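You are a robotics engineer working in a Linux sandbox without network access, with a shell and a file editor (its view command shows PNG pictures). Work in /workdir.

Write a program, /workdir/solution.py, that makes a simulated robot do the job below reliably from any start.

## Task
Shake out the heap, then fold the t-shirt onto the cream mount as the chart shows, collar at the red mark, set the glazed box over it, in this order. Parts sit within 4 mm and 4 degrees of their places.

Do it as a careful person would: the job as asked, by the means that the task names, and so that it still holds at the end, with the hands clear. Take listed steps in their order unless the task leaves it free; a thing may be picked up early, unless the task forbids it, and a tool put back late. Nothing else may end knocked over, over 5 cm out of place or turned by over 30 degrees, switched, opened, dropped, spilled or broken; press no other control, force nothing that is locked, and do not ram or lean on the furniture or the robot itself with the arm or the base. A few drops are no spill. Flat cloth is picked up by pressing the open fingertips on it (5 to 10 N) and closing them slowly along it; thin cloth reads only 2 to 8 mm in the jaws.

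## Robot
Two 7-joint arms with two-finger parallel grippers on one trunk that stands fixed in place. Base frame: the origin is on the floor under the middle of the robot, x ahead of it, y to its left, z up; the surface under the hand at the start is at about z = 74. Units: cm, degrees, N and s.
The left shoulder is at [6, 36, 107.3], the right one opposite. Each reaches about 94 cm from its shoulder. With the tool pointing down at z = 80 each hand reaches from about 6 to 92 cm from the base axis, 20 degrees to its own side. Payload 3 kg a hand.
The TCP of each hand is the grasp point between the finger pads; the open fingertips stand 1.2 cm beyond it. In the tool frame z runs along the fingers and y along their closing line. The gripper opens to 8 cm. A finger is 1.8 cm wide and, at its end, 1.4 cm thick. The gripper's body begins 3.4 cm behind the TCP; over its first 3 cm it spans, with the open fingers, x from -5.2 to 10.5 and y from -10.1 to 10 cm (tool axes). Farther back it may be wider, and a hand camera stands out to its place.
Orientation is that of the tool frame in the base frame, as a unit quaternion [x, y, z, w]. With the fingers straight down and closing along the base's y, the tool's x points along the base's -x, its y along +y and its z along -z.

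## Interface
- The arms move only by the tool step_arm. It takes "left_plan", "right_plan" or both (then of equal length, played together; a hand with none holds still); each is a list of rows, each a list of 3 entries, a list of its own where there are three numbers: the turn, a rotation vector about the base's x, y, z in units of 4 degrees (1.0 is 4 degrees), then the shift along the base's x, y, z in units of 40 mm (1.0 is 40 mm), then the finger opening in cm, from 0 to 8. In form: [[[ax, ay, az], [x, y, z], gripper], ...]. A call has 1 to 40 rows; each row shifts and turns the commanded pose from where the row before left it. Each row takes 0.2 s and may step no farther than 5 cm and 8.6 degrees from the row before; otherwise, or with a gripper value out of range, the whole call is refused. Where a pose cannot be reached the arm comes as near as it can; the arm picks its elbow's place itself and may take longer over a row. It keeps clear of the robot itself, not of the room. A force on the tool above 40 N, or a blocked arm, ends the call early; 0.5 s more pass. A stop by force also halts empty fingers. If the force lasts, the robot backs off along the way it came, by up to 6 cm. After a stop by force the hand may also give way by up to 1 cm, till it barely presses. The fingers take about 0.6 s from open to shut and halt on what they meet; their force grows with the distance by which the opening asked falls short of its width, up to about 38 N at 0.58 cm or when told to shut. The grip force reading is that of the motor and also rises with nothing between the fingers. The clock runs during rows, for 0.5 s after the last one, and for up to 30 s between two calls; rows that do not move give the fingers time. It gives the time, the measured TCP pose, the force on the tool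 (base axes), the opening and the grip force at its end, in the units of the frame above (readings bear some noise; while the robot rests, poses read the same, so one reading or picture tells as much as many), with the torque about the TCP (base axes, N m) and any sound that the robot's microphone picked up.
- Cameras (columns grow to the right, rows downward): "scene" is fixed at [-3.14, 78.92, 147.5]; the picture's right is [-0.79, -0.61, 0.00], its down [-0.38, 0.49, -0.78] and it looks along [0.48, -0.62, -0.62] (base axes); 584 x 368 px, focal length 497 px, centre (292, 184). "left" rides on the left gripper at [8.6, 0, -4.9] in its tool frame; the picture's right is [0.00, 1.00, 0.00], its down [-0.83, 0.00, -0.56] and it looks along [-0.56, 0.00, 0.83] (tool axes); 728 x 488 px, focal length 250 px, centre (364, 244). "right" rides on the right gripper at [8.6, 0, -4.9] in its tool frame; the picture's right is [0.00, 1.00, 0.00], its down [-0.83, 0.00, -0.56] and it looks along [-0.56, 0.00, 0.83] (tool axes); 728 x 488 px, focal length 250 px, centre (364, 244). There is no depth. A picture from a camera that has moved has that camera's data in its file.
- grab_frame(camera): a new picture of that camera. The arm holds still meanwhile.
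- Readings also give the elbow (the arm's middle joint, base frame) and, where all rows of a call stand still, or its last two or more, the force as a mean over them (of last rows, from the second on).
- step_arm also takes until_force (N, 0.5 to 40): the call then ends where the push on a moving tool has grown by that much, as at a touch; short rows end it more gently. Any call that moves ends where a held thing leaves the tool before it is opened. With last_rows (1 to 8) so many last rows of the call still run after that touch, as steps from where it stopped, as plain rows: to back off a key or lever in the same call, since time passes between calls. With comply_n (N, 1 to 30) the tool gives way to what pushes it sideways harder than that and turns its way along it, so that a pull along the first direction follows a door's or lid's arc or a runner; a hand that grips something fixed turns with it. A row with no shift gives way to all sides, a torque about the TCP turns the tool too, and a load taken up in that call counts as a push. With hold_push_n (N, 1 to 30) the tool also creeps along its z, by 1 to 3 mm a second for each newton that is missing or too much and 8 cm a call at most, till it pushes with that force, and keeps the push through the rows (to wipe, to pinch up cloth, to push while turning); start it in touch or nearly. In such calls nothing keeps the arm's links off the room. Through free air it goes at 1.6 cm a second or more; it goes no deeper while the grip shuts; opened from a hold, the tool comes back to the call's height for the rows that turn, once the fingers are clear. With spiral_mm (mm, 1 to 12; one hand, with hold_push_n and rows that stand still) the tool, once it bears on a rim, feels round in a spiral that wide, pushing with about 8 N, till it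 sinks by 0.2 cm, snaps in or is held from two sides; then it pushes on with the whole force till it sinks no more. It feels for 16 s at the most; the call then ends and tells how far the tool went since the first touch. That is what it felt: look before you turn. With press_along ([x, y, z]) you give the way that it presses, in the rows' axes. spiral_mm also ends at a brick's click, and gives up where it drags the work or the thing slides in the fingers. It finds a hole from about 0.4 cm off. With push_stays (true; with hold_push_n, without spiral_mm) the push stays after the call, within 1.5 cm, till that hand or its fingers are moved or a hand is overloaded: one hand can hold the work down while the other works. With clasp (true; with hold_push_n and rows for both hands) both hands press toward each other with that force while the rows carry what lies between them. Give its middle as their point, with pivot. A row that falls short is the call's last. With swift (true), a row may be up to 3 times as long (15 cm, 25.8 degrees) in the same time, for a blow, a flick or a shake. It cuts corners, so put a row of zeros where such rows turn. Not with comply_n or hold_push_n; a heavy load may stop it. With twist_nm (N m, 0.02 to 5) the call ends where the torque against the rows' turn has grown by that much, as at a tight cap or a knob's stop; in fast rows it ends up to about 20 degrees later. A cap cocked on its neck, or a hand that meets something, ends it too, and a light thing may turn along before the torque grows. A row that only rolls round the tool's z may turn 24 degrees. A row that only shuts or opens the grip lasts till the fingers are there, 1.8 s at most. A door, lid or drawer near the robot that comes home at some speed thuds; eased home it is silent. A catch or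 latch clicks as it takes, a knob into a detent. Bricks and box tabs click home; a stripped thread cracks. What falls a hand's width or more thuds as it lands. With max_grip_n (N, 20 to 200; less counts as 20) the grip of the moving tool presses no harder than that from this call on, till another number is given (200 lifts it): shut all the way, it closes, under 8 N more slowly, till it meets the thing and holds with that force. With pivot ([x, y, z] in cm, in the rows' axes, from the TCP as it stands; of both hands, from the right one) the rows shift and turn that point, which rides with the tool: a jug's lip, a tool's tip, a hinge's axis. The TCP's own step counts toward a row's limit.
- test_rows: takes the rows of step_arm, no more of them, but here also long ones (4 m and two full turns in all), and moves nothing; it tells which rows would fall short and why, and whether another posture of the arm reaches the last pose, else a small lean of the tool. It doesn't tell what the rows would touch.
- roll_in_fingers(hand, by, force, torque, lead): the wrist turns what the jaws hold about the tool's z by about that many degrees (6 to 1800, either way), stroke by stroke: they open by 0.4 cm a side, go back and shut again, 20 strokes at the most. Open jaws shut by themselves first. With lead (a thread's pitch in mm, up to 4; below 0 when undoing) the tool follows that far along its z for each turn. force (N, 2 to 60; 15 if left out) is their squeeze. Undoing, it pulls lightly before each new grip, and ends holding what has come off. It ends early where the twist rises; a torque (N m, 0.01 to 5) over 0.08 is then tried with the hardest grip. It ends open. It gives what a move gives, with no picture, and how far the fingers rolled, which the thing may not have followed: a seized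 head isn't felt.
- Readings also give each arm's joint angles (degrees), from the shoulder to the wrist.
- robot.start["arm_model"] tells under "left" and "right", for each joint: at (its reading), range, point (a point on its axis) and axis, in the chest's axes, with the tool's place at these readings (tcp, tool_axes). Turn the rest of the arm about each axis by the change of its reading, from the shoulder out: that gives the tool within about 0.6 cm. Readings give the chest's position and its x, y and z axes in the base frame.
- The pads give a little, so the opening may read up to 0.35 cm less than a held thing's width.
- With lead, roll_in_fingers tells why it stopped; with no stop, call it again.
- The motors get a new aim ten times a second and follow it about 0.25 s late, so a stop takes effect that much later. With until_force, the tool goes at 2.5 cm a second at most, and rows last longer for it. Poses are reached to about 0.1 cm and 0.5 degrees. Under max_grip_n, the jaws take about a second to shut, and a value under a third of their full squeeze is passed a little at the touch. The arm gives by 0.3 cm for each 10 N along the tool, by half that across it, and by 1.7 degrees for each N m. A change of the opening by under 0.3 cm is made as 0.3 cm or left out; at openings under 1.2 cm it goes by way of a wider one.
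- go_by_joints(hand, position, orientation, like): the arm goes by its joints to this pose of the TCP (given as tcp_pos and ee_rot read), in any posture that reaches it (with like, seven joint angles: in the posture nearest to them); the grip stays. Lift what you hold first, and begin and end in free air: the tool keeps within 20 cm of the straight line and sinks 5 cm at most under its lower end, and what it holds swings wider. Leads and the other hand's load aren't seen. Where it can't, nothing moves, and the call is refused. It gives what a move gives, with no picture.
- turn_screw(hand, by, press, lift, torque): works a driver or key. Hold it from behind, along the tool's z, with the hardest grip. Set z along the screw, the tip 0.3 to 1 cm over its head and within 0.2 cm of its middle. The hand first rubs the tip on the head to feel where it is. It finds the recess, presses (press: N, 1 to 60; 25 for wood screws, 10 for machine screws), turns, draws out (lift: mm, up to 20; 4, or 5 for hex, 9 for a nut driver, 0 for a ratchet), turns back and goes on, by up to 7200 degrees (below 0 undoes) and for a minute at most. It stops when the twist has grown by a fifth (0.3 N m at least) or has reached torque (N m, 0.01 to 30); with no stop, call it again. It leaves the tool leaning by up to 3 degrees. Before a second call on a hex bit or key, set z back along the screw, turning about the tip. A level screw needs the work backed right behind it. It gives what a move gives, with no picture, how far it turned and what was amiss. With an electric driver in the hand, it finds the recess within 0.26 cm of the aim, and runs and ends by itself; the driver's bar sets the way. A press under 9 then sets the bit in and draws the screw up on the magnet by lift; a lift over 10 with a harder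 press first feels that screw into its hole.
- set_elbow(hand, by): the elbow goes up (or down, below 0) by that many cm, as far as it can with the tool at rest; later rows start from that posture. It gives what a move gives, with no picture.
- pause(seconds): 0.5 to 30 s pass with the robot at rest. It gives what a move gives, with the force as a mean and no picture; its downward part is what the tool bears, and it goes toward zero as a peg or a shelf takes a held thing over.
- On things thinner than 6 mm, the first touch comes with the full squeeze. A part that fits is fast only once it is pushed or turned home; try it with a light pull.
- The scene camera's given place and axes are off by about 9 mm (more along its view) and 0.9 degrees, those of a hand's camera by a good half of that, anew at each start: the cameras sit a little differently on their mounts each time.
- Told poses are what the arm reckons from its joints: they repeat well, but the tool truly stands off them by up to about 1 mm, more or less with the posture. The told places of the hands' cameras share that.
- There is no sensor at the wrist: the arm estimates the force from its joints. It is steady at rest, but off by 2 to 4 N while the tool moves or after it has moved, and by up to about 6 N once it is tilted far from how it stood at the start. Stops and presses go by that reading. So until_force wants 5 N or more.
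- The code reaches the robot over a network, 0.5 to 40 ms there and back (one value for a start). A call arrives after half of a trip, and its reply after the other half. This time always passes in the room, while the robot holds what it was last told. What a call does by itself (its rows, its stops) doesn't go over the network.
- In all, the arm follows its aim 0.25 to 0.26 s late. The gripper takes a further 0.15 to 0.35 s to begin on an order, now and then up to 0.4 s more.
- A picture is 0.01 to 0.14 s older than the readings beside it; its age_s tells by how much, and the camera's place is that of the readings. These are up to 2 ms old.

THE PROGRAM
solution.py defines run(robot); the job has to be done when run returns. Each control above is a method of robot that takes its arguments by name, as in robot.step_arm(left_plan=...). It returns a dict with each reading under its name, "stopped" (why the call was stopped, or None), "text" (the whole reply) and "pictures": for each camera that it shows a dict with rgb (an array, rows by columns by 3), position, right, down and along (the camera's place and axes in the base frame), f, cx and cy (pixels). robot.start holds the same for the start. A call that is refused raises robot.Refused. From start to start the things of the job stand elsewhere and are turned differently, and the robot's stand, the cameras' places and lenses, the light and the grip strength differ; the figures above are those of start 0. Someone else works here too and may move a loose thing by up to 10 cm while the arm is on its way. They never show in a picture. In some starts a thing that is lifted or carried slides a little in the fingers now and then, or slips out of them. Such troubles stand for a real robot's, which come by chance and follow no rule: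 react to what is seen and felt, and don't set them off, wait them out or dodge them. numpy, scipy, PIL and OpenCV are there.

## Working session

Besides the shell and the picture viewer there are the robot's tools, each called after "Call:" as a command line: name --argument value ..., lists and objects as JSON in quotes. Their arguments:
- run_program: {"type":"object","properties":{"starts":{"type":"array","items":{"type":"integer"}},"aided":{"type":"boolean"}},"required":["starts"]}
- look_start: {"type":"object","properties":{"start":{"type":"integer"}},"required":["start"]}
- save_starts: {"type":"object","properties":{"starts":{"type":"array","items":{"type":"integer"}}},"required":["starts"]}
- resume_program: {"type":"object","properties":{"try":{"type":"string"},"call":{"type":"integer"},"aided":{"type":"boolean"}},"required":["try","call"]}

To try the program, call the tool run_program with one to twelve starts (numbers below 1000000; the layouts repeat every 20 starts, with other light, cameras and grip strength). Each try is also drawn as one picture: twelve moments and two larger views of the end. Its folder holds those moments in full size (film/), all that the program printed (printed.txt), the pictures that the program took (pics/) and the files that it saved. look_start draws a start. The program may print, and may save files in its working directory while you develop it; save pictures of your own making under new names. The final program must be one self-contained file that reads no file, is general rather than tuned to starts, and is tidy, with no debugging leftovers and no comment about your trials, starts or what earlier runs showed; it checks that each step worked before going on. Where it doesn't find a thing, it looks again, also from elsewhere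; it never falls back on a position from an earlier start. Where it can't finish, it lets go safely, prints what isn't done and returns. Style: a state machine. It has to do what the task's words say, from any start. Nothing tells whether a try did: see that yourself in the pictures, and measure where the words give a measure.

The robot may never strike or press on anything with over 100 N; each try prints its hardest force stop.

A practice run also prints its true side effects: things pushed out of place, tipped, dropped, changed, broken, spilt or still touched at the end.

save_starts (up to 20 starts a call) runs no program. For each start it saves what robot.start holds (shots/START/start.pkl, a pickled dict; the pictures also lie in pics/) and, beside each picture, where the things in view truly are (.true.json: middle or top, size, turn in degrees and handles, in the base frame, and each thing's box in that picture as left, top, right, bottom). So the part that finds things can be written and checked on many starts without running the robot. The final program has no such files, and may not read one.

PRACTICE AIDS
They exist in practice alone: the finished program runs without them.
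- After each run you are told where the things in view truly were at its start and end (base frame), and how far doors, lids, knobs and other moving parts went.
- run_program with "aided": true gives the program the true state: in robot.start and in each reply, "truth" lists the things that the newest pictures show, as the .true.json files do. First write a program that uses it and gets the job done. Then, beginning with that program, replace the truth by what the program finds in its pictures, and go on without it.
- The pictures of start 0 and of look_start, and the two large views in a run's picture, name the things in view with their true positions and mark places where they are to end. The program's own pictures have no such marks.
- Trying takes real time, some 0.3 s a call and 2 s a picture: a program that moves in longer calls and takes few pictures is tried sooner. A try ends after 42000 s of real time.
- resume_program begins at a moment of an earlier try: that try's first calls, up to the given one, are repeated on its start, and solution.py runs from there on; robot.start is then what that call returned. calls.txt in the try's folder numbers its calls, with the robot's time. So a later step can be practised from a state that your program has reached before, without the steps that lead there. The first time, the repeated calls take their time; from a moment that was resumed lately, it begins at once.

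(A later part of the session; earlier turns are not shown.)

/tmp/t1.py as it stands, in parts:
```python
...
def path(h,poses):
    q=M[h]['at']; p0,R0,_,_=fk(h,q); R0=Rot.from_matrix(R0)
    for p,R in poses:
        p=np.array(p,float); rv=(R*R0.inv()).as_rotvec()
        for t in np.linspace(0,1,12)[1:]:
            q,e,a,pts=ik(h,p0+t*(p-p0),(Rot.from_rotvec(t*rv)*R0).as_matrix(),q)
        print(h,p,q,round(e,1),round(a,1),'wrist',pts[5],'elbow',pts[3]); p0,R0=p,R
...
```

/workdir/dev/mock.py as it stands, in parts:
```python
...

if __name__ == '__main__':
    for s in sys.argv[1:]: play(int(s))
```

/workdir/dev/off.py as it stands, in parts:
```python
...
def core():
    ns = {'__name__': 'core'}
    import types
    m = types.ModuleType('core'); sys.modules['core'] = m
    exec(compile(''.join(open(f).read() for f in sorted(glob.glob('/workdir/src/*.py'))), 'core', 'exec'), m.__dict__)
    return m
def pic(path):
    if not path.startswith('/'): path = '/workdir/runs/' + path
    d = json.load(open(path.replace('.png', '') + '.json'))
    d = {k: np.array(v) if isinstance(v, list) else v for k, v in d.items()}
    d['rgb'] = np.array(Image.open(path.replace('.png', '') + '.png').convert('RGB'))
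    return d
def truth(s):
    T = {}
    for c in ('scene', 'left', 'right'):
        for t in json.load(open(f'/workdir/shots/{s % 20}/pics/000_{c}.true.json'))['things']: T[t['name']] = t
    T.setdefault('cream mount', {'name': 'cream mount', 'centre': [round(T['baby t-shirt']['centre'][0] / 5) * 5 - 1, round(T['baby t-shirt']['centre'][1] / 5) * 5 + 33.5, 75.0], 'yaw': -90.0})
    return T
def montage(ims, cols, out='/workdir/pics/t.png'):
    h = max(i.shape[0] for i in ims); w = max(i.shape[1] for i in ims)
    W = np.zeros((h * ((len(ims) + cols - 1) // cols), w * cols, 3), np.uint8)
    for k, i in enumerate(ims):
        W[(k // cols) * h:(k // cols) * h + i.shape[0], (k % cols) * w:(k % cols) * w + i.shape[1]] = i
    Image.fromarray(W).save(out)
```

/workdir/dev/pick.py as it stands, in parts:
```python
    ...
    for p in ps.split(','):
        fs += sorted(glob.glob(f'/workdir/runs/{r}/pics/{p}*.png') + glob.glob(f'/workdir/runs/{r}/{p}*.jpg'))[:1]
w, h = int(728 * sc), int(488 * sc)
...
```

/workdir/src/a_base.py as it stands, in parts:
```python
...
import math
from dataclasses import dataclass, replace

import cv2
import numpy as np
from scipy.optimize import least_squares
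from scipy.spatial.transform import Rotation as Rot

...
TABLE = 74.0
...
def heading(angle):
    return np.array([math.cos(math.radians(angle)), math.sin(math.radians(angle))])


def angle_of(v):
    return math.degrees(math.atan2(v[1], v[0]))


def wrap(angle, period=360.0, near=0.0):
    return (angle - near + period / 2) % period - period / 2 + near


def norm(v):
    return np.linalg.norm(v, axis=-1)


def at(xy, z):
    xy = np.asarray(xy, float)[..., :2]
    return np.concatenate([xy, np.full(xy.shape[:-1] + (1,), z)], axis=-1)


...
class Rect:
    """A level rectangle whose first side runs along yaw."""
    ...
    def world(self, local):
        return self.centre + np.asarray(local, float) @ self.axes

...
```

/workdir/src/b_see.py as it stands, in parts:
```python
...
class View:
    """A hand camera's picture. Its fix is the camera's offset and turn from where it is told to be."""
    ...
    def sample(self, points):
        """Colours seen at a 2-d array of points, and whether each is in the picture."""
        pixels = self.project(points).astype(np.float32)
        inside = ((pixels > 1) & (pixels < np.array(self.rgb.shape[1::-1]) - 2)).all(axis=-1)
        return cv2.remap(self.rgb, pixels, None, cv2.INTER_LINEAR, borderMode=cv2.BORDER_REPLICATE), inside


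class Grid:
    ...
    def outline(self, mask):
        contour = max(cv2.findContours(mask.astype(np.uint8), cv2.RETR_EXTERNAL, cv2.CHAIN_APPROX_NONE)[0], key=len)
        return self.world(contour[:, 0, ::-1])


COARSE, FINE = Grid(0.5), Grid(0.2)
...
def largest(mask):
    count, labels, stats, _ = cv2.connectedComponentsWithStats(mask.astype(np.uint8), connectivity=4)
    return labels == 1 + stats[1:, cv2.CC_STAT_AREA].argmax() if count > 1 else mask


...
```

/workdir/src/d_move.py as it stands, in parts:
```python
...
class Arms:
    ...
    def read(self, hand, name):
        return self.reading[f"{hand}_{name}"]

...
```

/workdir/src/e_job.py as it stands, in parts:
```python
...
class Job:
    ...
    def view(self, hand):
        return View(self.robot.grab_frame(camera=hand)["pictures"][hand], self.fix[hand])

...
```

```bash
cd /workdir; cat > src/c_cloth.py <<'E'


# ---------------------------------------------------------------- the shirt in pictures

SHIRT_LENGTH = 33.0
SHIRT_HALF_WIDTH = 12.3
SHIRT_TOP = ((0, 32.0), (4.2, 33.0), (12.3, 29.0))  # neck, collar and shoulder: across from the middle, up from the hem
FOLDED_SIZE = (18.0, 15.0)


def cloth_masks(view, z):
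    """The shirt and the star on its front, on the fine grid, and the cells that the picture covers."""
    colours, inside = view.sample(at(FINE.points, z))
    red, green, blue = np.moveaxis(np.log(colours), -1, 0)
    yellow = 2 * green - red - blue
    wood = inside & (red - blue > 0.3) & (yellow < 0.33)
    cloth = inside & (yellow > np.median(yellow[wood]) + 0.22) & (red - blue > 0.7)
    cloth = cv2.morphologyEx(cloth.astype(np.uint8), cv2.MORPH_OPEN, np.ones((3, 3), np.uint8))
    beside = cv2.morphologyEx(cloth, cv2.MORPH_CLOSE, np.ones((31, 31), np.uint8)) > 0
    star = inside & beside & (blue - red > 0.28) & (colours[..., 2] > 45)
    return cv2.morphologyEx(cloth | star, cv2.MORPH_CLOSE, np.ones((3, 3), np.uint8)) > 0, star, inside


class Shape:
    """The shirt as it is seen from above, in front of a given x."""

    def __init__(self, view, z, far):
        cloth, star, inside = cloth_masks(view, z)
        self.mask = binary_fill_holes(largest(cloth & (FINE.points[..., 0] < far)))
        self.area, self.star = (self.mask.sum() * FINE.cell ** 2, (star & self.mask).sum() * FINE.cell ** 2)
        self.whole = self.area > 60 and inside[binary_dilation(self.mask, iterations=3)].all()
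        if self.area > 0:
            self.points, self.outline = FINE.points[self.mask], FINE.outline(self.mask)
            self.centre = self.points.mean(axis=0)

    def corner(self, direction, near=None, radius=4.0):
        """The outline's farthest point in a direction, and the way in which the cloth points there."""
        points = self.outline if near is None else self.outline[norm(self.outline - near) < radius]
        reach = points @ heading(direction)
        tip = points[reach.argmax()]
        tip = points[(reach > reach.max() - 0.25) & (norm(points - tip) < 2)].mean(axis=0)
        return tip, angle_of(tip - self.points[norm(self.points - tip) < 5].mean(axis=0))

    def ends(self):
        """The two corners that lie farthest apart."""
        hull = self.outline[ConvexHull(self.outline).vertices]
        a, b = hull[list(np.unravel_index(norm(hull[:, None] - hull).argmax(), (len(hull),) * 2))]
        return self.corner(angle_of(a - b), a), self.corner(angle_of(b - a), b)

    def hem(self):
        """The two corners of a straight edge as long as the hem, with square sides, and its outward direction."""
        ring = self.outline
        bends = cv2.approxPolyDP(ring.astype(np.float32), 0.45, True)[:, 0]
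        bends = [int(norm(ring - bend).argmin()) for bend in bends]
        best_error, best = 1.0, None
        for first, last in permutations(bends, 2):
            a, b = ring[first], ring[last]
            width = norm(b - a)
            if abs(width - 2 * SHIRT_HALF_WIDTH) > 3.2:
                continue
            frame = Rect((a + b) / 2, angle_of(b - a), (width, 0), TABLE)
            local = frame.local(np.roll(ring, -first, axis=0))
            inward = np.sign(frame.local(self.centre)[1])
            edge, rest = np.split(local * [1, inward], [(last - first) % len(ring)])
            sides = [part[:np.argmax(norm(part - part[0]) > 5.5) + 1] for part in (rest, rest[::-1])]
            slants = [angle_of((side[-1] - side[len(side) // 4]) * [sign, 1]) - 90 for side, sign in zip(sides, (1, -1))]
            error = max(np.abs(edge[:, 1]).max() / 1.6, np.abs(slants).max() / 30, abs(sum(slants)) / 42)
            error += abs(width - 2 * SHIRT_HALF_WIDTH) / 12
            if error < best_error:
                best_error, best = error, (a, b, frame.yaw - 90 * inward)
        if not best:
            return None
        a, b, outward = best
        diagonals = [outward + wrap(angle_of(p - q) - outward) / 2 for p, q in ((a, b), (b, a))]
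        return [(self.corner(d, p)[0], d) for p, d in zip((a, b), diagonals)], outward

    def distance(self, points):
        """How far points lie outside the outline; below zero inside."""
        if not hasattr(self, "field"):
            self.field = FINE.cell * (distance_transform_edt(~self.mask) - distance_transform_edt(self.mask))
        return map_coordinates(self.field, ((points - FINE.origin) / FINE.cell).T, order=1, mode="nearest")

    def extent(self, frame, axis, low, high):
        """The least and the greatest place of the cloth along one of the frame's axes, within a band of the other."""
        local = frame.local(self.points)
        band = local[(local[:, 1 - axis] >= low) & (local[:, 1 - axis] <= high), axis]
        return (band.min(), band.max()) if len(band) else (np.nan, np.nan)


def fit_shirt(shape, folds, yaw=0.0):
    """Fits the shirt's outline, without the sleeves and with the sides folded as given (side: distance).

    Returns its frame (origin at the middle of the hem, first axis toward the collar), by how much
    the hem falls short, and the misfit of the top, of the sides and of the hem.
    """
    halves = {side: folds.get(side, SHIRT_HALF_WIDTH) for side in (1, -1)}
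    across = np.arange(1.0 - min(halves[-1], 11), min(halves[1], 11) - 0.9, 0.5)
    top = np.column_stack([np.interp(np.abs(across), *zip(*SHIRT_TOP)), across])
    hem = np.column_stack([np.zeros_like(across), across])
    sides = np.array([(v, side * half) for side, half in halves.items() for v in np.arange(4, 28 if side in folds else 15, 0.5)])
    weights = np.where(np.abs(sides[:, 1]) < SHIRT_HALF_WIDTH, 0.4, 1.0)

    def parts(p):
        frame = Rect(p[:2], p[2], (0, 0), TABLE)
        return [shape.distance(frame.world(points)) for points in (top, sides, hem + [p[3], 0])]

    def errors(p):
        on_top, on_sides, on_hem = parts(p)
        return np.concatenate([on_top, weights * on_sides, 0.4 * on_hem, [0.1 * p[3]]])

    p = [*(shape.centre - 16.5 * heading(yaw) - (halves[1] - halves[-1]) * 0.65 * heading(yaw + 90)), yaw, 0.0]
    for scale in (2.0, 0.5):
        p = least_squares(errors, p, loss="soft_l1", f_scale=scale, x_scale=[1, 1, 4, 1]).x
    return Rect(p[:2], p[2], (0, 0), TABLE), p[3], [np.percentile(np.abs(part), 85) for part in parts(p)]


def fit_packet(shape, yaw, z):
    """The rectangle that a folded shirt fills, and by how much the cloth sticks out of it."""
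    rect = Rect(shape.centre, yaw, (0, 0), z)
    for _ in range(3):
        half = np.ptp(rect.local(shape.points), axis=0) / 2
        along, across = np.linspace(-0.7, 0.6, 14) * half[0], np.linspace(-0.7, 0.7, 14) * half[1]
        sides = np.array([shape.extent(rect, 1, v - 0.3, v + 0.3) for v in along])
        ends = np.array([shape.extent(rect, 0, u - 0.3, u + 0.3) for u in across])
        low = np.array([np.nanmedian(ends[:, 0]), np.nanmedian(sides[:, 0])])
        high = np.array([np.nanpercentile(ends[:, 1], 75), np.nanmedian(sides[:, 1])])
        slope = theilslopes(np.nan_to_num(sides.mean(axis=1)), along)[0]
        rect = Rect(rect.world((low + high) / 2), rect.yaw + math.degrees(slope), tuple(high - low), z)
    return rect, (np.abs(rect.local(shape.outline)) - np.array(rect.size) / 2).max()


def local_shift(shape, view, point, z):
    """How far the cloth round a point lies from where the shape has it, by a close view; None if it looks otherwise."""
    cloth, _, inside = cloth_masks(view, z)
    row, column = np.round((point - FINE.origin) / FINE.cell).astype(int)
    size, reach = 18, 12

    def patch(image, half):
        return np.pad(image, half)[row:row + 2 * half + 1, column:column + 2 * half + 1].astype(np.float32)

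    seen = patch(inside, size + reach) * (2 * patch(cloth, size + reach) - 1)
    agreement = cv2.matchTemplate(seen, 2 * patch(shape.mask, size) - 1, cv2.TM_CCORR) / (2 * size + 1) ** 2
    shifts = (np.moveaxis(np.indices(agreement.shape), 0, -1) - reach) * FINE.cell
    best = np.unravel_index((agreement - 0.025 * norm(shifts)).argmax(), agreement.shape)
    return shifts[best] if agreement[best] > 0.55 and norm(shifts[best]) < 2.2 else None
E
python3 - <<'E'
s=open('/workdir/src/a_base.py').read()
s=s.replace("from dataclasses import dataclass, replace\n","from dataclasses import dataclass, replace\nfrom itertools import permutations, product\n")
s=s.replace("from scipy.optimize import least_squares\n","from scipy.ndimage import binary_dilation, binary_fill_holes, distance_transform_edt, map_coordinates\nfrom scipy.optimize import least_squares\nfrom scipy.spatial import ConvexHull\n")
s=s.replace("as Rot\n","as Rot\nfrom scipy.stats import theilslopes\n")
open('/workdir/src/a_base.py','w').write(s)
E
cat > dev/see.py <<'E'
"""see.py run/pic ... : top-down views with the shape, hem and fit drawn"""
import sys; sys.path.insert(0,'/workdir/dev')
from off import *
C=core()
def draw(path, far=None, z=74.4, folds={}):
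    v=C.View(pic(path),np.zeros(6)); g=C.FINE
    s=int(path.split('start')[1].split('/')[0]); T=truth(s); m=T['cream mount']['centre']
    t=time.time(); S=C.Shape(v,z,far or m[0]+16); t1=time.time()
    col,ins=v.sample(C.at(g.points,z)); im=(col*ins[...,None]).clip(0,255).astype(np.uint8)
    K=2; im=cv2.resize(im,None,fx=K,fy=K)
    P=lambda p: tuple(np.round(((np.asarray(p)-g.origin)/g.cell+0.5)*K-0.5).astype(int)[::-1].tolist())
    for p in S.outline: cv2.circle(im,P(p),0,(255,0,255))
    h=S.hem(); t2=time.time()
    if h:
        for p,d in h[0]: cv2.arrowedLine(im,P(p),P(p+3*C.heading(d)),(255,0,0),2)
    for p,d in S.ends(): cv2.arrowedLine(im,P(p),P(p+3*C.heading(d)),(0,255,255),1)
    fr,short,mis=C.fit_shirt(S,folds)
    if max(mis)<3:
        pts=[(short,12.3),(29,12.3),(33,4.2),(32,0),(33,-4.2),(29,-12.3),(short,-12.3)]
        cv2.polylines(im,[np.array([P(fr.world(p)) for p in pts])],True,(0,0,255),1)
    print(path,'area %.0f star %.1f whole %d hem %s fit yaw %.1f short %.1f mis %s t %.2f %.2f %.2f'%(S.area,S.star,S.whole,h and round(C.norm(h[0][0][0]-h[0][1][0]),1),fr.yaw,short,np.round(mis,1),t1-t,t2-t1,time.time()-t2))
    r0,c0=P((m[0]-27,S.centre[1]-24))[::-1]; c0=max(c0,0)
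    out=np.ascontiguousarray(im[r0:r0+460,c0:c0+480][::-1,::-1]); out=cv2.resize(out,None,fx=.8,fy=.8,interpolation=cv2.INTER_AREA)
    cv2.putText(out,path.replace('/pics',''),(3,12),0,0.4,(255,255,255)); return out
if __name__=='__main__':
    ims=[]
    for a in sys.argv[2:]:
        r,ps=a.split(':')
        for p in ps.split(','): ims.append(draw(sorted(glob.glob(f'/workdir/runs/{r}/pics/{p}*.png'))[0].replace('/workdir/runs/','').replace('.png','')))
    montage(ims,int(sys.argv[1]))
E
python3 dev/see.py 5 006_start0:050_right 006_start2:054_right,069_left 006_start4:054_left,069_left,087_left 006_start8:051_right 006_start11:055_right 006_start13:054_right,069_left,087_left 006_start1:050_left 006_start6:050_left,068_left 006_start9:054_left
```

```text
006_start0/pics/050_right area 380 star 0.0 whole 1 hem None fit yaw 2.2 short 27.5 mis [5.  7.8 2.6] t 0.05 0.03 0.05
006_start2/pics/054_right area 653 star 9.4 whole 1 hem None fit yaw 4.3 short 7.2 mis [1.2 3.7 1.8] t 0.03 0.03 0.04
006_start2/pics/069_left area 614 star 0.0 whole 1 hem 24.7 fit yaw -19.3 short 8.6 mis [1.1 1.6 0.7] t 0.04 0.04 0.05
006_start4/pics/054_left area 543 star 0.0 whole 1 hem None fit yaw -7.0 short 31.8 mis [1.1 4.9 1.1] t 0.04 0.03 0.04
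006_start4/pics/069_left area 634 star 0.0 whole 1 hem 24.1 fit yaw -2.0 short 8.3 mis [1.3 2.9 0.2] t 0.04 0.04 0.05
006_start4/pics/087_left area 661 star 0.0 whole 1 hem 24.3 fit yaw 0.4 short 4.9 mis [1.2 3.  1. ] t 0.04 0.04 0.04
006_start8/pics/051_right area 537 star 0.0 whole 1 hem None fit yaw -2.4 short 7.6 mis [3.2 2.2 0.7] t 0.04 0.04 0.04
006_start11/pics/055_right area 512 star 0.0 whole 1 hem None fit yaw 9.1 short 31.3 mis [1.3 5.9 0.7] t 0.04 0.03 0.03
006_start13/pics/054_right area 489 star 16.7 whole 1 hem None fit yaw -1.8 short 29.7 mis [3.7 4.1 2.9] t 0.04 0.04 0.04
006_start13/pics/069_left area 577 star 0.0 whole 1 hem 24.4 fit yaw -14.3 short 6.7 mis [1.2 2.2 1.4] t 0.04 0.05 0.05
006_start13/pics/087_left area 819 star 12.8 whole 1 hem 23.9 fit yaw -0.1 short 1.2 mis [0.5 0.5 0.5] t 0.04 0.04 0.03
006_start1/pics/050_left area 433 star 0.0 whole 1 hem None fit yaw 25.1 short 31.4 mis [1.5 9.5 1. ] t 0.03 0.03 0.04
006_start6/pics/050_left area 635 star 0.0 whole 1 hem 25.5 fit yaw 4.5 short 9.7 mis [1.1 3.8 0.8] t 0.03 0.03 0.04
006_start6/pics/068_left area 841 star 12.4 whole 1 hem 21.3 fit yaw 2.0 short 0.8 mis [0.5 0.5 0.5] t 0.04 0.03 0.03
006_start9/pics/054_left area 550 star 10.2 whole 1 hem 25.1 fit yaw -8.9 short 31.3 mis [1.6 5.9 0.3] t 0.03 0.03 0.04
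```

View /workdir/pics/t.png

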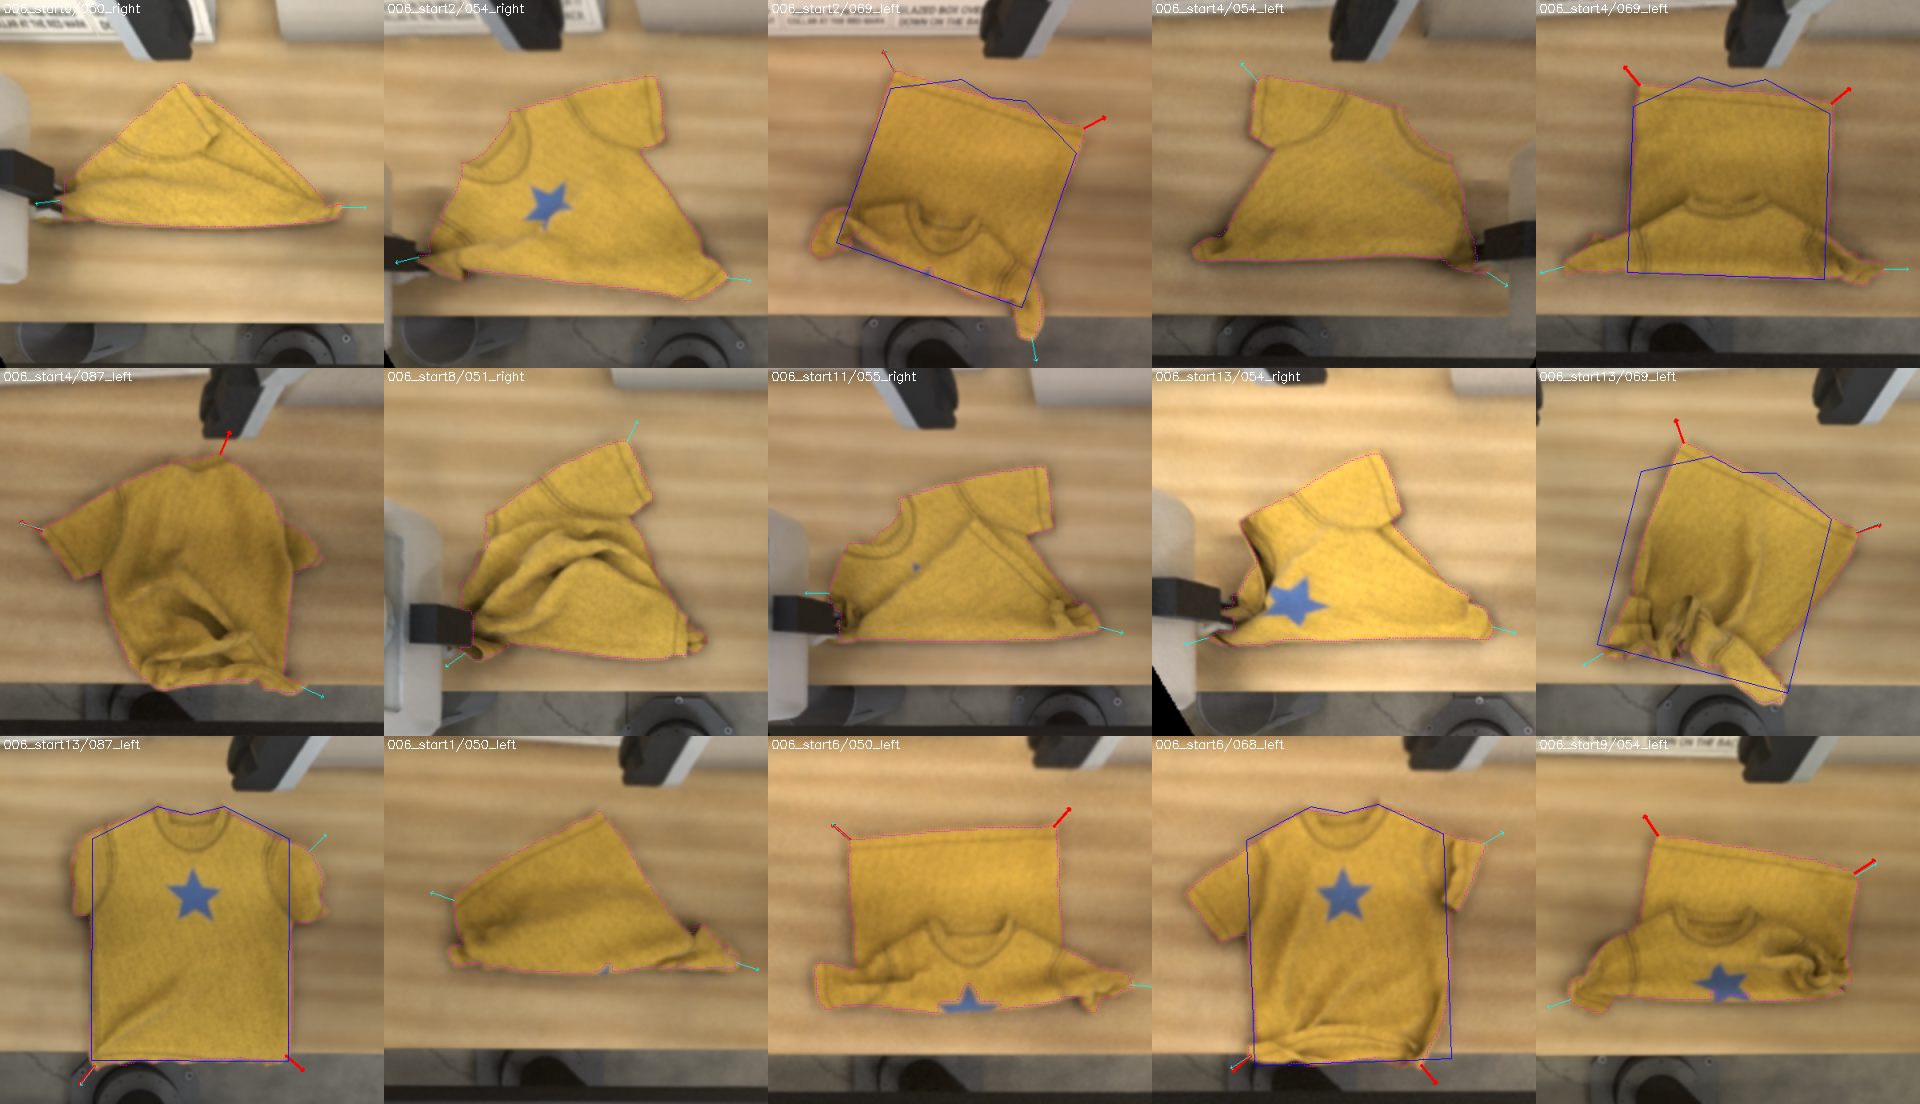

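```bash
cd /workdir; ls -la . src dev runs 2>/dev/null | head -120; wc -l src/*.py dev/*.py
```

```text
.:
total 68
drwxr-xr-x  8 agent agent  4096 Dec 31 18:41 .
drwxr-xr-x 22 root  root   4096 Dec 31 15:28 ..
drwxr-xr-x  2 agent agent  4096 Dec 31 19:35 dev
drwxr-xr-x  2 agent agent  4096 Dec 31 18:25 pics
drwxr-xr-x 79 agent agent  4096 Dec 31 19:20 runs
drwxr-xr-x 22 agent agent  4096 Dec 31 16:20 shots
-rw-r--r--  1 agent agent 31041 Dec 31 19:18 solution.py
drwxr-xr-x  2 agent agent  4096 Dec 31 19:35 src
drwxr-xr-x  3 agent agent  4096 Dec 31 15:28 start0

dev:
total 100
drwxr-xr-x 2 agent agent  4096 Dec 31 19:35 .
drwxr-xr-x 8 agent agent  4096 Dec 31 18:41 ..
-rw-r--r-- 1 agent agent  4829 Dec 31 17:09 base.py
-rw-r--r-- 1 agent agent 14421 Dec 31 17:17 exp1.py
-rw-r--r-- 1 agent agent  2261 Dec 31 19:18 exp_b2.py
-rw-r--r-- 1 agent agent  4419 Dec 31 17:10 exp_box.py
-rw-r--r-- 1 agent agent  2306 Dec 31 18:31 exp_k.py
-rw-r--r-- 1 agent agent  2276 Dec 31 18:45 hooks.py
-rw-r--r-- 1 agent agent  4227 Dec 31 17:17 kin.py
-rw-r--r-- 1 agent agent  1239 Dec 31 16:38 m.py
-rwxr-xr-x 1 agent agent   186 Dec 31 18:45 mk.sh
-rw-r--r-- 1 agent agent 16917 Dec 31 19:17 mock.py
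-rw-r--r-- 1 agent agent  1420 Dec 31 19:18 off.py
-rw-r--r-- 1 agent agent   909 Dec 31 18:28 pick.py
-rw-r--r-- 1 agent agent  1905 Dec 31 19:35 see.py

runs:
total 316
drwxr-xr-x 79 agent agent 4096 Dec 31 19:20 .
drwxr-xr-x  8 agent agent 4096 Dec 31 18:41 ..
drwxr-xr-x  4 agent agent 4096 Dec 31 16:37 002_start0
drwxr-xr-x  4 agent agent 4096 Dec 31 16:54 003_start0
drwxr-xr-x  4 agent agent 4096 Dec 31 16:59 004_start0
drwxr-xr-x  4 agent agent 4096 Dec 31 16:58 004_start12
drwxr-xr-x  4 agent agent 4096 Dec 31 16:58 004_start16
drwxr-xr-x  4 agent agent 4096 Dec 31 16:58 004_start2
drwxr-xr-x  4 agent agent 4096 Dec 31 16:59 004_start5
drwxr-xr-x  4 agent agent 4096 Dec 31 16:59 004_start7
drwxr-xr-x  4 agent agent 4096 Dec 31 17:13 005_start12
drwxr-xr-x  4 agent agent 4096 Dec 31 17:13 005_start16
drwxr-xr-x  4 agent agent 4096 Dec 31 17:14 005_start23
drwxr-xr-x  4 agent agent 4096 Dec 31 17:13 005_start28
drwxr-xr-x  4 agent agent 4096 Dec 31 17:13 005_start7
drwxr-xr-x  4 agent agent 4096 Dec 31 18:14 006_start0
drwxr-xr-x  4 agent agent 4096 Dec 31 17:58 006_start1
drwxr-xr-x  4 agent agent 4096 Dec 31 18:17 006_start11
drwxr-xr-x  4 agent agent 4096 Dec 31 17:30 006_start12
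drwxr-xr-x  4 agent agent 4096 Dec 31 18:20 006_start13
drwxr-xr-x  4 agent agent 4096 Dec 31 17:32 006_start16
drwxr-xr-x  4 agent agent 4096 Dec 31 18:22 006_start2
drwxr-xr-x  4 agent agent 4096 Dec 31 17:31 006_start23
drwxr-xr-x  4 agent agent 4096 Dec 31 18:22 006_start4
drwxr-xr-x  4 agent agent 4096 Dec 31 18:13 006_start6
drwxr-xr-x  4 agent agent 4096 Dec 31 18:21 006_start8
drwxr-xr-x  4 agent agent 4096 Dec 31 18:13 006_start9
drwxr-xr-x  4 agent agent 4096 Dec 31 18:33 007_start0
drwxr-xr-x  4 agent agent 4096 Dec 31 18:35 008_start1
drwxr-xr-x  4 agent agent 4096 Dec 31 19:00 009_start0
drwxr-xr-x  4 agent agent 4096 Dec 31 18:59 009_start1
drwxr-xr-x  4 agent agent 4096 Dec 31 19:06 009_start2
drwxr-xr-x  4 agent agent 4096 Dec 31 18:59 009_start43
drwxr-xr-x  4 agent agent 4096 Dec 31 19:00 009_start44
drwxr-xr-x  4 agent agent 4096 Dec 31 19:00 009_start45
drwxr-xr-x  4 agent agent 4096 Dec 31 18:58 009_start46
drwxr-xr-x  4 agent agent 4096 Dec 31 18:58 009_start47
drwxr-xr-x  4 agent agent 4096 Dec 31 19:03 009_start48
drwxr-xr-x  4 agent agent 4096 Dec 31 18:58 009_start49
drwxr-xr-x  4 agent agent 4096 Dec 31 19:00 009_start50
drwxr-xr-x  4 agent agent 4096 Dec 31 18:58 009_start51
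drwxr-xr-x  4 agent agent 4096 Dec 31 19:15 010_start0
drwxr-xr-x  4 agent agent 4096 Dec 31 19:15 010_start1
drwxr-xr-x  4 agent agent 4096 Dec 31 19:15 010_start46
drwxr-xr-x  4 agent agent 4096 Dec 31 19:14 010_start48
drwxr-xr-x  4 agent agent 4096 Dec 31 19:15 010_start52
drwxr-xr-x  4 agent agent 4096 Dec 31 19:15 010_start53
drwxr-xr-x  4 agent agent 4096 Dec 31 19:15 010_start54
drwxr-xr-x  4 agent agent 4096 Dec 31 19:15 010_start55
drwxr-xr-x  4 agent agent 4096 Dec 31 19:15 010_start56
drwxr-xr-x  4 agent agent 4096 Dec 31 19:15 010_start57
drwxr-xr-x  4 agent agent 4096 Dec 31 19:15 010_start58
drwxr-xr-x  4 agent agent 4096 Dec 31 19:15 010_start59
drwxr-xr-x  4 agent agent 4096 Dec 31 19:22 011_start0
drwxr-xr-x  4 agent agent 4096 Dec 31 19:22 011_start1
drwxr-xr-x  4 agent agent 4096 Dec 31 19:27 011_start46
drwxr-xr-x  4 agent agent 4096 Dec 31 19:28 011_start48
drwxr-xr-x  4 agent agent 4096 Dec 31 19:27 011_start53
drwxr-xr-x  4 agent agent 4096 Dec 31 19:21 011_start55
drwxr-xr-x  4 agent agent 4096 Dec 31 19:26 011_start56
drwxr-xr-x  4 agent agent 4096 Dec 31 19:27 011_start57
drwxr-xr-x  4 agent agent 4096 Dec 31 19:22 011_start58
drwxr-xr-x  3 agent agent 4096 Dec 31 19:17 mock_start0
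drwxr-xr-x  3 agent agent 4096 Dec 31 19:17 mock_start1
drwxr-xr-x  3 agent agent 4096 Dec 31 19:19 mock_start10
drwxr-xr-x  3 agent agent 4096 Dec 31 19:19 mock_start11
drwxr-xr-x  3 agent agent 4096 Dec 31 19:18 mock_start3
drwxr-xr-x  3 agent agent 4096 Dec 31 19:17 mock_start46
drwxr-xr-x  3 agent agent 4096 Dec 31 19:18 mock_start48
drwxr-xr-x  3 agent agent 4096 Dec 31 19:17 mock_start52
drwxr-xr-x  3 agent agent 4096 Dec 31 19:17 mock_start53
drwxr-xr-x  3 agent agent 4096 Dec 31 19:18 mock_start54
drwxr-xr-x  3 agent agent 4096 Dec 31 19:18 mock_start55
drwxr-xr-x  3 agent agent 4096 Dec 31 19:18 mock_start56
drwxr-xr-x  3 agent agent 4096 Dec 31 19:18 mock_start57
drwxr-xr-x  3 agent agent 4096 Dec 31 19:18 mock_start58
drwxr-xr-x  3 agent agent 4096 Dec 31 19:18 mock_start59
drwxr-xr-x  3 agent agent 4096 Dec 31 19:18 mock_start6
drwxr-xr-x  3 agent agent 4096 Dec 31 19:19 mock_start7

src:
total 52
drwxr-xr-x 2 agent agent  4096 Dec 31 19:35 .
drwxr-xr-x 8 agent agent  4096 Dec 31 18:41 ..
-rw-r--r-- 1 agent agent  2784 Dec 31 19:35 a_base.py
-rw-r--r-- 1 agent agent  8976 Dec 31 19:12 b_see.py
-rw-r--r-- 1 agent agent  8188 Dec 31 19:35 c_cloth.py
   90 src/a_base.py
  186 src/b_see.py
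  145 src/c_cloth.py
  101 src/d_move.py
  197 src/e_job.py
  113 dev/base.py
  269 dev/exp1.py
   36 dev/exp_b2.py
   73 dev/exp_box.py
   43 dev/exp_k.py
   44 dev/hooks.py
   73 dev/kin.py
   24 dev/m.py
  218 dev/mock.py
   28 dev/off.py
   20 dev/pick.py
   30 dev/see.py
 1690 total
```

```bash
cd /workdir; cat src/a_base.py src/b_see.py
```

```text
"""Shake out a t-shirt, fold it onto the mount of a box frame and set the glazed box over it.

Units are cm, degrees, N and s, in the base frame. The shirt is spread on the table with its hem
toward the robot, folded there as the chart shows, and turned over as it is laid on the mount.
"""
import math
from dataclasses import dataclass, replace
from itertools import permutations, product

import cv2
import numpy as np
from scipy.ndimage import binary_dilation, binary_fill_holes, distance_transform_edt, map_coordinates
from scipy.optimize import least_squares
from scipy.spatial import ConvexHull
from scipy.spatial.transform import Rotation as Rot
from scipy.stats import theilslopes

HANDS = ("left", "right")
SIDE = {"left": 1, "right": -1}
OTHER = {"left": "right", "right": "left"}
UP = np.array([0.0, 0.0, 1.0])

TABLE = 74.0
BACK_TOP = TABLE + 0.9
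MOUNT_TOP = TABLE + 1.5
MOUNT_SIZE = (22.0, 19.0)
BOX_SIZE = (24.8, 21.8)
BOX_HEIGHT = 7.0
BOX_WALL = 1.2


class Trouble(Exception):
    """A step did not work."""


# ---------------------------------------------------------------- geometry

def about(axis, angle):
    return Rot.from_rotvec(np.asarray(axis, float) / np.linalg.norm(axis) * angle, degrees=True)


def tool(yaw=0.0, pitch=0.0, roll=0.0):
    """Fingers down, camera toward the robot. Pitch swings the tips to -x, roll to +y; then yaw."""
    return Rot.from_euler("ZXY", [yaw, roll, pitch], degrees=True) * Rot.from_quat([0, 1, 0, 0])


def heading(angle):
    return np.array([math.cos(math.radians(angle)), math.sin(math.radians(angle))])


def angle_of(v):
    return math.degrees(math.atan2(v[1], v[0]))


def wrap(angle, period=360.0, near=0.0):
    return (angle - near + period / 2) % period - period / 2 + near


def norm(v):
    return np.linalg.norm(v, axis=-1)


def at(xy, z):
    xy = np.asarray(xy, float)[..., :2]
    return np.concatenate([xy, np.full(xy.shape[:-1] + (1,), z)], axis=-1)


@dataclass
class Rect:
    """A level rectangle whose first side runs along yaw."""
    centre: np.ndarray
    yaw: float
    size: tuple
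    z: float

    @property
    def axes(self):
        return np.array([heading(self.yaw), heading(self.yaw + 90)])

    def world(self, local):
        return self.centre + np.asarray(local, float) @ self.axes

    def local(self, points):
        return (np.asarray(points, float)[..., :2] - self.centre) @ self.axes.T

    def border(self, count):
        """Points along the four sides and their outward normals, in the rectangle's own axes."""
        half, along = np.array(self.size) / 2, np.linspace(-0.88, 0.88, count)[:, None]
        normals = np.array([[1.0, 0], [0, 1], [-1, 0], [0, -1]])
        return np.vstack([(n + along * n[::-1]) * half for n in normals]), np.repeat(normals, count, axis=0)


# ---------------------------------------------------------------- pictures

class View:
    """A hand camera's picture. Its fix is the camera's offset and turn from where it is told to be."""

    def __init__(self, picture, fix):
        self.picture = picture
        self.rgb = cv2.GaussianBlur(picture["rgb"].astype(np.float32), (0, 0), 0.8) + 4.0
        self.f, self.middle = picture["f"], np.array([picture["cx"], picture["cy"]]) - 0.5
        self.correct(fix)

    def correct(self, fix):
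        told = np.array([self.picture[k] for k in ("right", "down", "along")]).T
        self.position = self.picture["position"] + told @ fix[:3]
        self.axes = told @ Rot.from_rotvec(fix[3:], degrees=True).as_matrix()

    def project(self, points):
        local = (points - self.position) @ self.axes
        return self.f * local[..., :2] / np.maximum(local[..., 2:], 1e-3) + self.middle

    def ground(self, pixels, z):
        rays = at((pixels - self.middle) / self.f, 1.0) @ self.axes.T
        return (self.position + rays * ((z - self.position[2]) / rays[..., 2])[..., None])[..., :2]

    def sample(self, points):
        """Colours seen at a 2-d array of points, and whether each is in the picture."""
        pixels = self.project(points).astype(np.float32)
        inside = ((pixels > 1) & (pixels < np.array(self.rgb.shape[1::-1]) - 2)).all(axis=-1)
        return cv2.remap(self.rgb, pixels, None, cv2.INTER_LINEAR, borderMode=cv2.BORDER_REPLICATE), inside


class Grid:
    """A map of the table seen from above: rows run along x, columns along y."""

    def __init__(self, cell):
        self.cell, self.origin = cell, np.array([5.0, -45.0])
        self.points = self.world(np.moveaxis(np.indices((int(95 / cell), int(155 / cell))), 0, -1))

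    def world(self, cells):
        return self.origin + self.cell * np.asarray(cells, float)

    def outline(self, mask):
        contour = max(cv2.findContours(mask.astype(np.uint8), cv2.RETR_EXTERNAL, cv2.CHAIN_APPROX_NONE)[0], key=len)
        return self.world(contour[:, 0, ::-1])


COARSE, FINE = Grid(0.5), Grid(0.2)


def search_rect(view, size, z, bands):
    """The level rectangle that best matches bands of (from, to, weight), measured outward from its edge."""
    colours, inside = view.sample(at(COARSE.points, z))
    blue = np.log(colours[..., 2])
    blue = np.where(inside, blue, np.median(blue[inside])).astype(np.float32)
    reach = int((norm(np.array(size)) / 2 + 4) / COARSE.cell)
    offsets = (np.moveaxis(np.indices((2 * reach + 1,) * 2), 0, -1) - reach) * COARSE.cell
    best_score, best = -np.inf, None
    for yaw in range(-90, 90, 4):
        rect = Rect(np.zeros(2), yaw, size, z)
        outward = np.abs(rect.local(offsets)) - np.array(size) / 2
        halves = []
        for axis in (0, 1):
            masks = [(outward[..., axis] >= a) & (outward[..., axis] < b) & (outward[..., 1 - axis] < 0) for a, b, _ in bands]
            kernel = sum(weight * mask / mask.sum() for mask, (_, _, weight) in zip(masks, bands))
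            halves.append(cv2.filter2D(blue, -1, kernel.astype(np.float32)))
        score = np.minimum(*halves) + 0.3 * np.maximum(*halves)
        cell = np.unravel_index(score.argmax(), score.shape)
        if score[cell] > best_score:
            best_score, best = score[cell], replace(rect, centre=COARSE.world(cell))
    return best


def edge_points(view, rect, reach, count=24):
    """Where bright turns dark across the rectangle's border: pixels, with the outward normal of their side."""
    spots, normals = rect.border(count)
    steps = np.arange(-reach - 0.25, reach + 0.25, 0.03)
    colours, inside = view.sample(at(rect.world(spots[:, None] + steps[:, None] * normals[:, None]), rect.z))
    blue = colours[..., 2]
    fall = blue[:, :-12] - blue[:, 12:]
    peak, rows = fall.argmax(axis=1), np.arange(len(spots))
    near = np.abs(np.arange(fall.shape[1]) - peak[:, None]) < 12
    weights = np.maximum(fall - 0.6 * fall[rows, peak][:, None], 1e-6) * near
    offsets = (weights * steps[6:-6]).sum(axis=1) / weights.sum(axis=1)
    good = inside.all(axis=1) & (fall[rows, peak] > 0.1 * blue[rows, peak])
    return view.project(at(rect.world(spots + offsets[:, None] * normals), rect.z))[good], normals[good]


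def edge_errors(view, rect, pixels, normals):
    local = rect.local(view.ground(pixels, rect.z))
    return (local * normals).sum(axis=1) - np.abs(normals) @ np.array(rect.size) / 2


def fit_rect(view, rect, sides=3):
    """The rectangle moved onto its edges in the picture; None where fewer of its sides show."""
    for reach in (1.2, 0.6, 0.4):
        pixels, normals = edge_points(view, rect, reach)
        if len(pixels) < 14:
            return None

        def errors(p):
            return np.append(edge_errors(view, replace(rect, centre=p[:2], yaw=p[2]), pixels, normals) - p[3], p[3])

        fit = least_squares(errors, [*rect.centre, rect.yaw, 0.0], loss="cauchy", f_scale=0.12)
        rect = replace(rect, centre=fit.x[:2], yaw=fit.x[2])
    close = normals[np.abs(fit.fun[:-1]) < 0.2]
    shown = np.array([(close @ n > 0.5).sum() >= 8 for n in ([1, 0], [0, 1], [-1, 0], [0, -1])])
    return rect if shown.sum() >= sides and shown[::2].any() and shown[1::2].any() and abs(fit.x[3]) < 0.7 else None


def find_mount(view):
    return fit_rect(view, search_rect(view, MOUNT_SIZE, MOUNT_TOP, [(-2, 0, 0.5), (0, 1.5, -1), (2.2, 3.5, 0.5)]))


def find_box(view, foot=TABLE):
    return fit_rect(view, search_rect(view, BOX_SIZE, foot + BOX_HEIGHT, [(-2.6, -1.6, -0.5), (-1.2, 0, 1), (0.4, 1.5, -0.5)]))


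def fit_camera(views, rects):
    """The camera's fix, and the rectangle, that make several views of it agree; None if they don't."""
    edges = [edge_points(view, rect, 0.4) for view, rect in zip(views, rects)]

    def errors(p, scale):
        rect, parts = replace(rects[0], centre=p[6:8], yaw=p[8]), []
        for view, edge in zip(views, edges):
            view.correct(p[:6])
            parts.append(edge_errors(view, rect, *edge) - p[9] * (view.position[2] - rect.z) / 30)
        parts = np.concatenate(parts)
        return np.concatenate([np.sign(parts) * scale * np.sqrt(np.log1p((parts / scale) ** 2)), 0.1 * p[:6], p[9:]])

    p = [*np.zeros(6), *np.mean([rect.centre for rect in rects], axis=0), rects[0].yaw, 0.0]
    for scale in (1.0, 0.2, 0.05):
        p = least_squares(errors, p, args=(scale,)).x
    if np.median(np.abs(errors(p, 1.0))) > 0.06 or np.abs(p[:6]).max() > 2.8:
        return None
    return p[:6], replace(rects[0], centre=p[6:8], yaw=p[8])


def rim_heights(views, box):
    """The heights of the rim's four corners, from views taken from different places."""
    edges = [edge_points(view, box, 0.9) for view in views]

    def errors(p):
        rect, parts = replace(box, centre=p[:2], yaw=p[2]), []
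        for view, (pixels, normals) in zip(views, edges):
            z = p[3] + rect.local(view.ground(pixels, p[3])) @ p[4:6]
            parts.append(edge_errors(view, replace(rect, z=z), pixels, normals) - p[6])
        return np.concatenate(parts)

    p = least_squares(errors, [*box.centre, box.yaw, box.z, 0, 0, 0], loss="cauchy", f_scale=0.08).x
    corners = np.array([[1, 1], [1, -1], [-1, 1], [-1, -1]]) * np.array(box.size) / 2
    return replace(box, centre=p[:2], yaw=p[2]), p[3] + corners @ p[4:6]


def wood_mask(view):
    """The bare table top on the coarse grid; cloth lying on it counts too."""
    colours, inside = view.sample(at(COARSE.points, TABLE))
    warmth = np.log(colours[..., 0] / colours[..., 2])
    below = inside & (norm(COARSE.points - view.position[:2]) < 26)
    wood = np.median(warmth[below & (warmth > 0.35) & (warmth < 0.85)])
    mask = (inside & (warmth > wood - 0.13) & (colours[..., 1] > 30)).astype(np.uint8)
    return cv2.morphologyEx(mask, cv2.MORPH_OPEN, np.ones((3, 3), np.uint8)) > 0


def largest(mask):
    count, labels, stats, _ = cv2.connectedComponentsWithStats(mask.astype(np.uint8), connectivity=4)
    return labels == 1 + stats[1:, cv2.CC_STAT_AREA].argmax() if count > 1 else mask


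def table_edges(views):
    """The x of the table's front edge, the y of its right end and the x of its back edge."""
    top = largest(sum(wood_mask(view).astype(int) for view in views) >= 2)
    xs, ys = COARSE.points[:, 0, 0], COARSE.points[0, :, 1]
    front = np.median(xs[top.argmax(axis=0)][top.sum(axis=0) > 20])
    right = np.median(ys[top.argmax(axis=1)][top.sum(axis=1) > 20])
    corner = (ys > right + 2) & (ys < right + 16)
    return front, right, np.percentile(xs[::-1][top[::-1].argmax(axis=0)][corner], 70)


def free_depth(view, front, y_low, y_high):
    """The x at which the first thing stands behind the free strip of table between two y."""
    xs, ys = COARSE.points[:, 0, 0], COARSE.points[0, :, 1]
    taken = ~wood_mask(view)[:, (ys > y_low) & (ys < y_high)]
    taken[xs < front + 28] = False
    return np.percentile(xs[taken.argmax(axis=0)], 20) - COARSE.cell / 2
```

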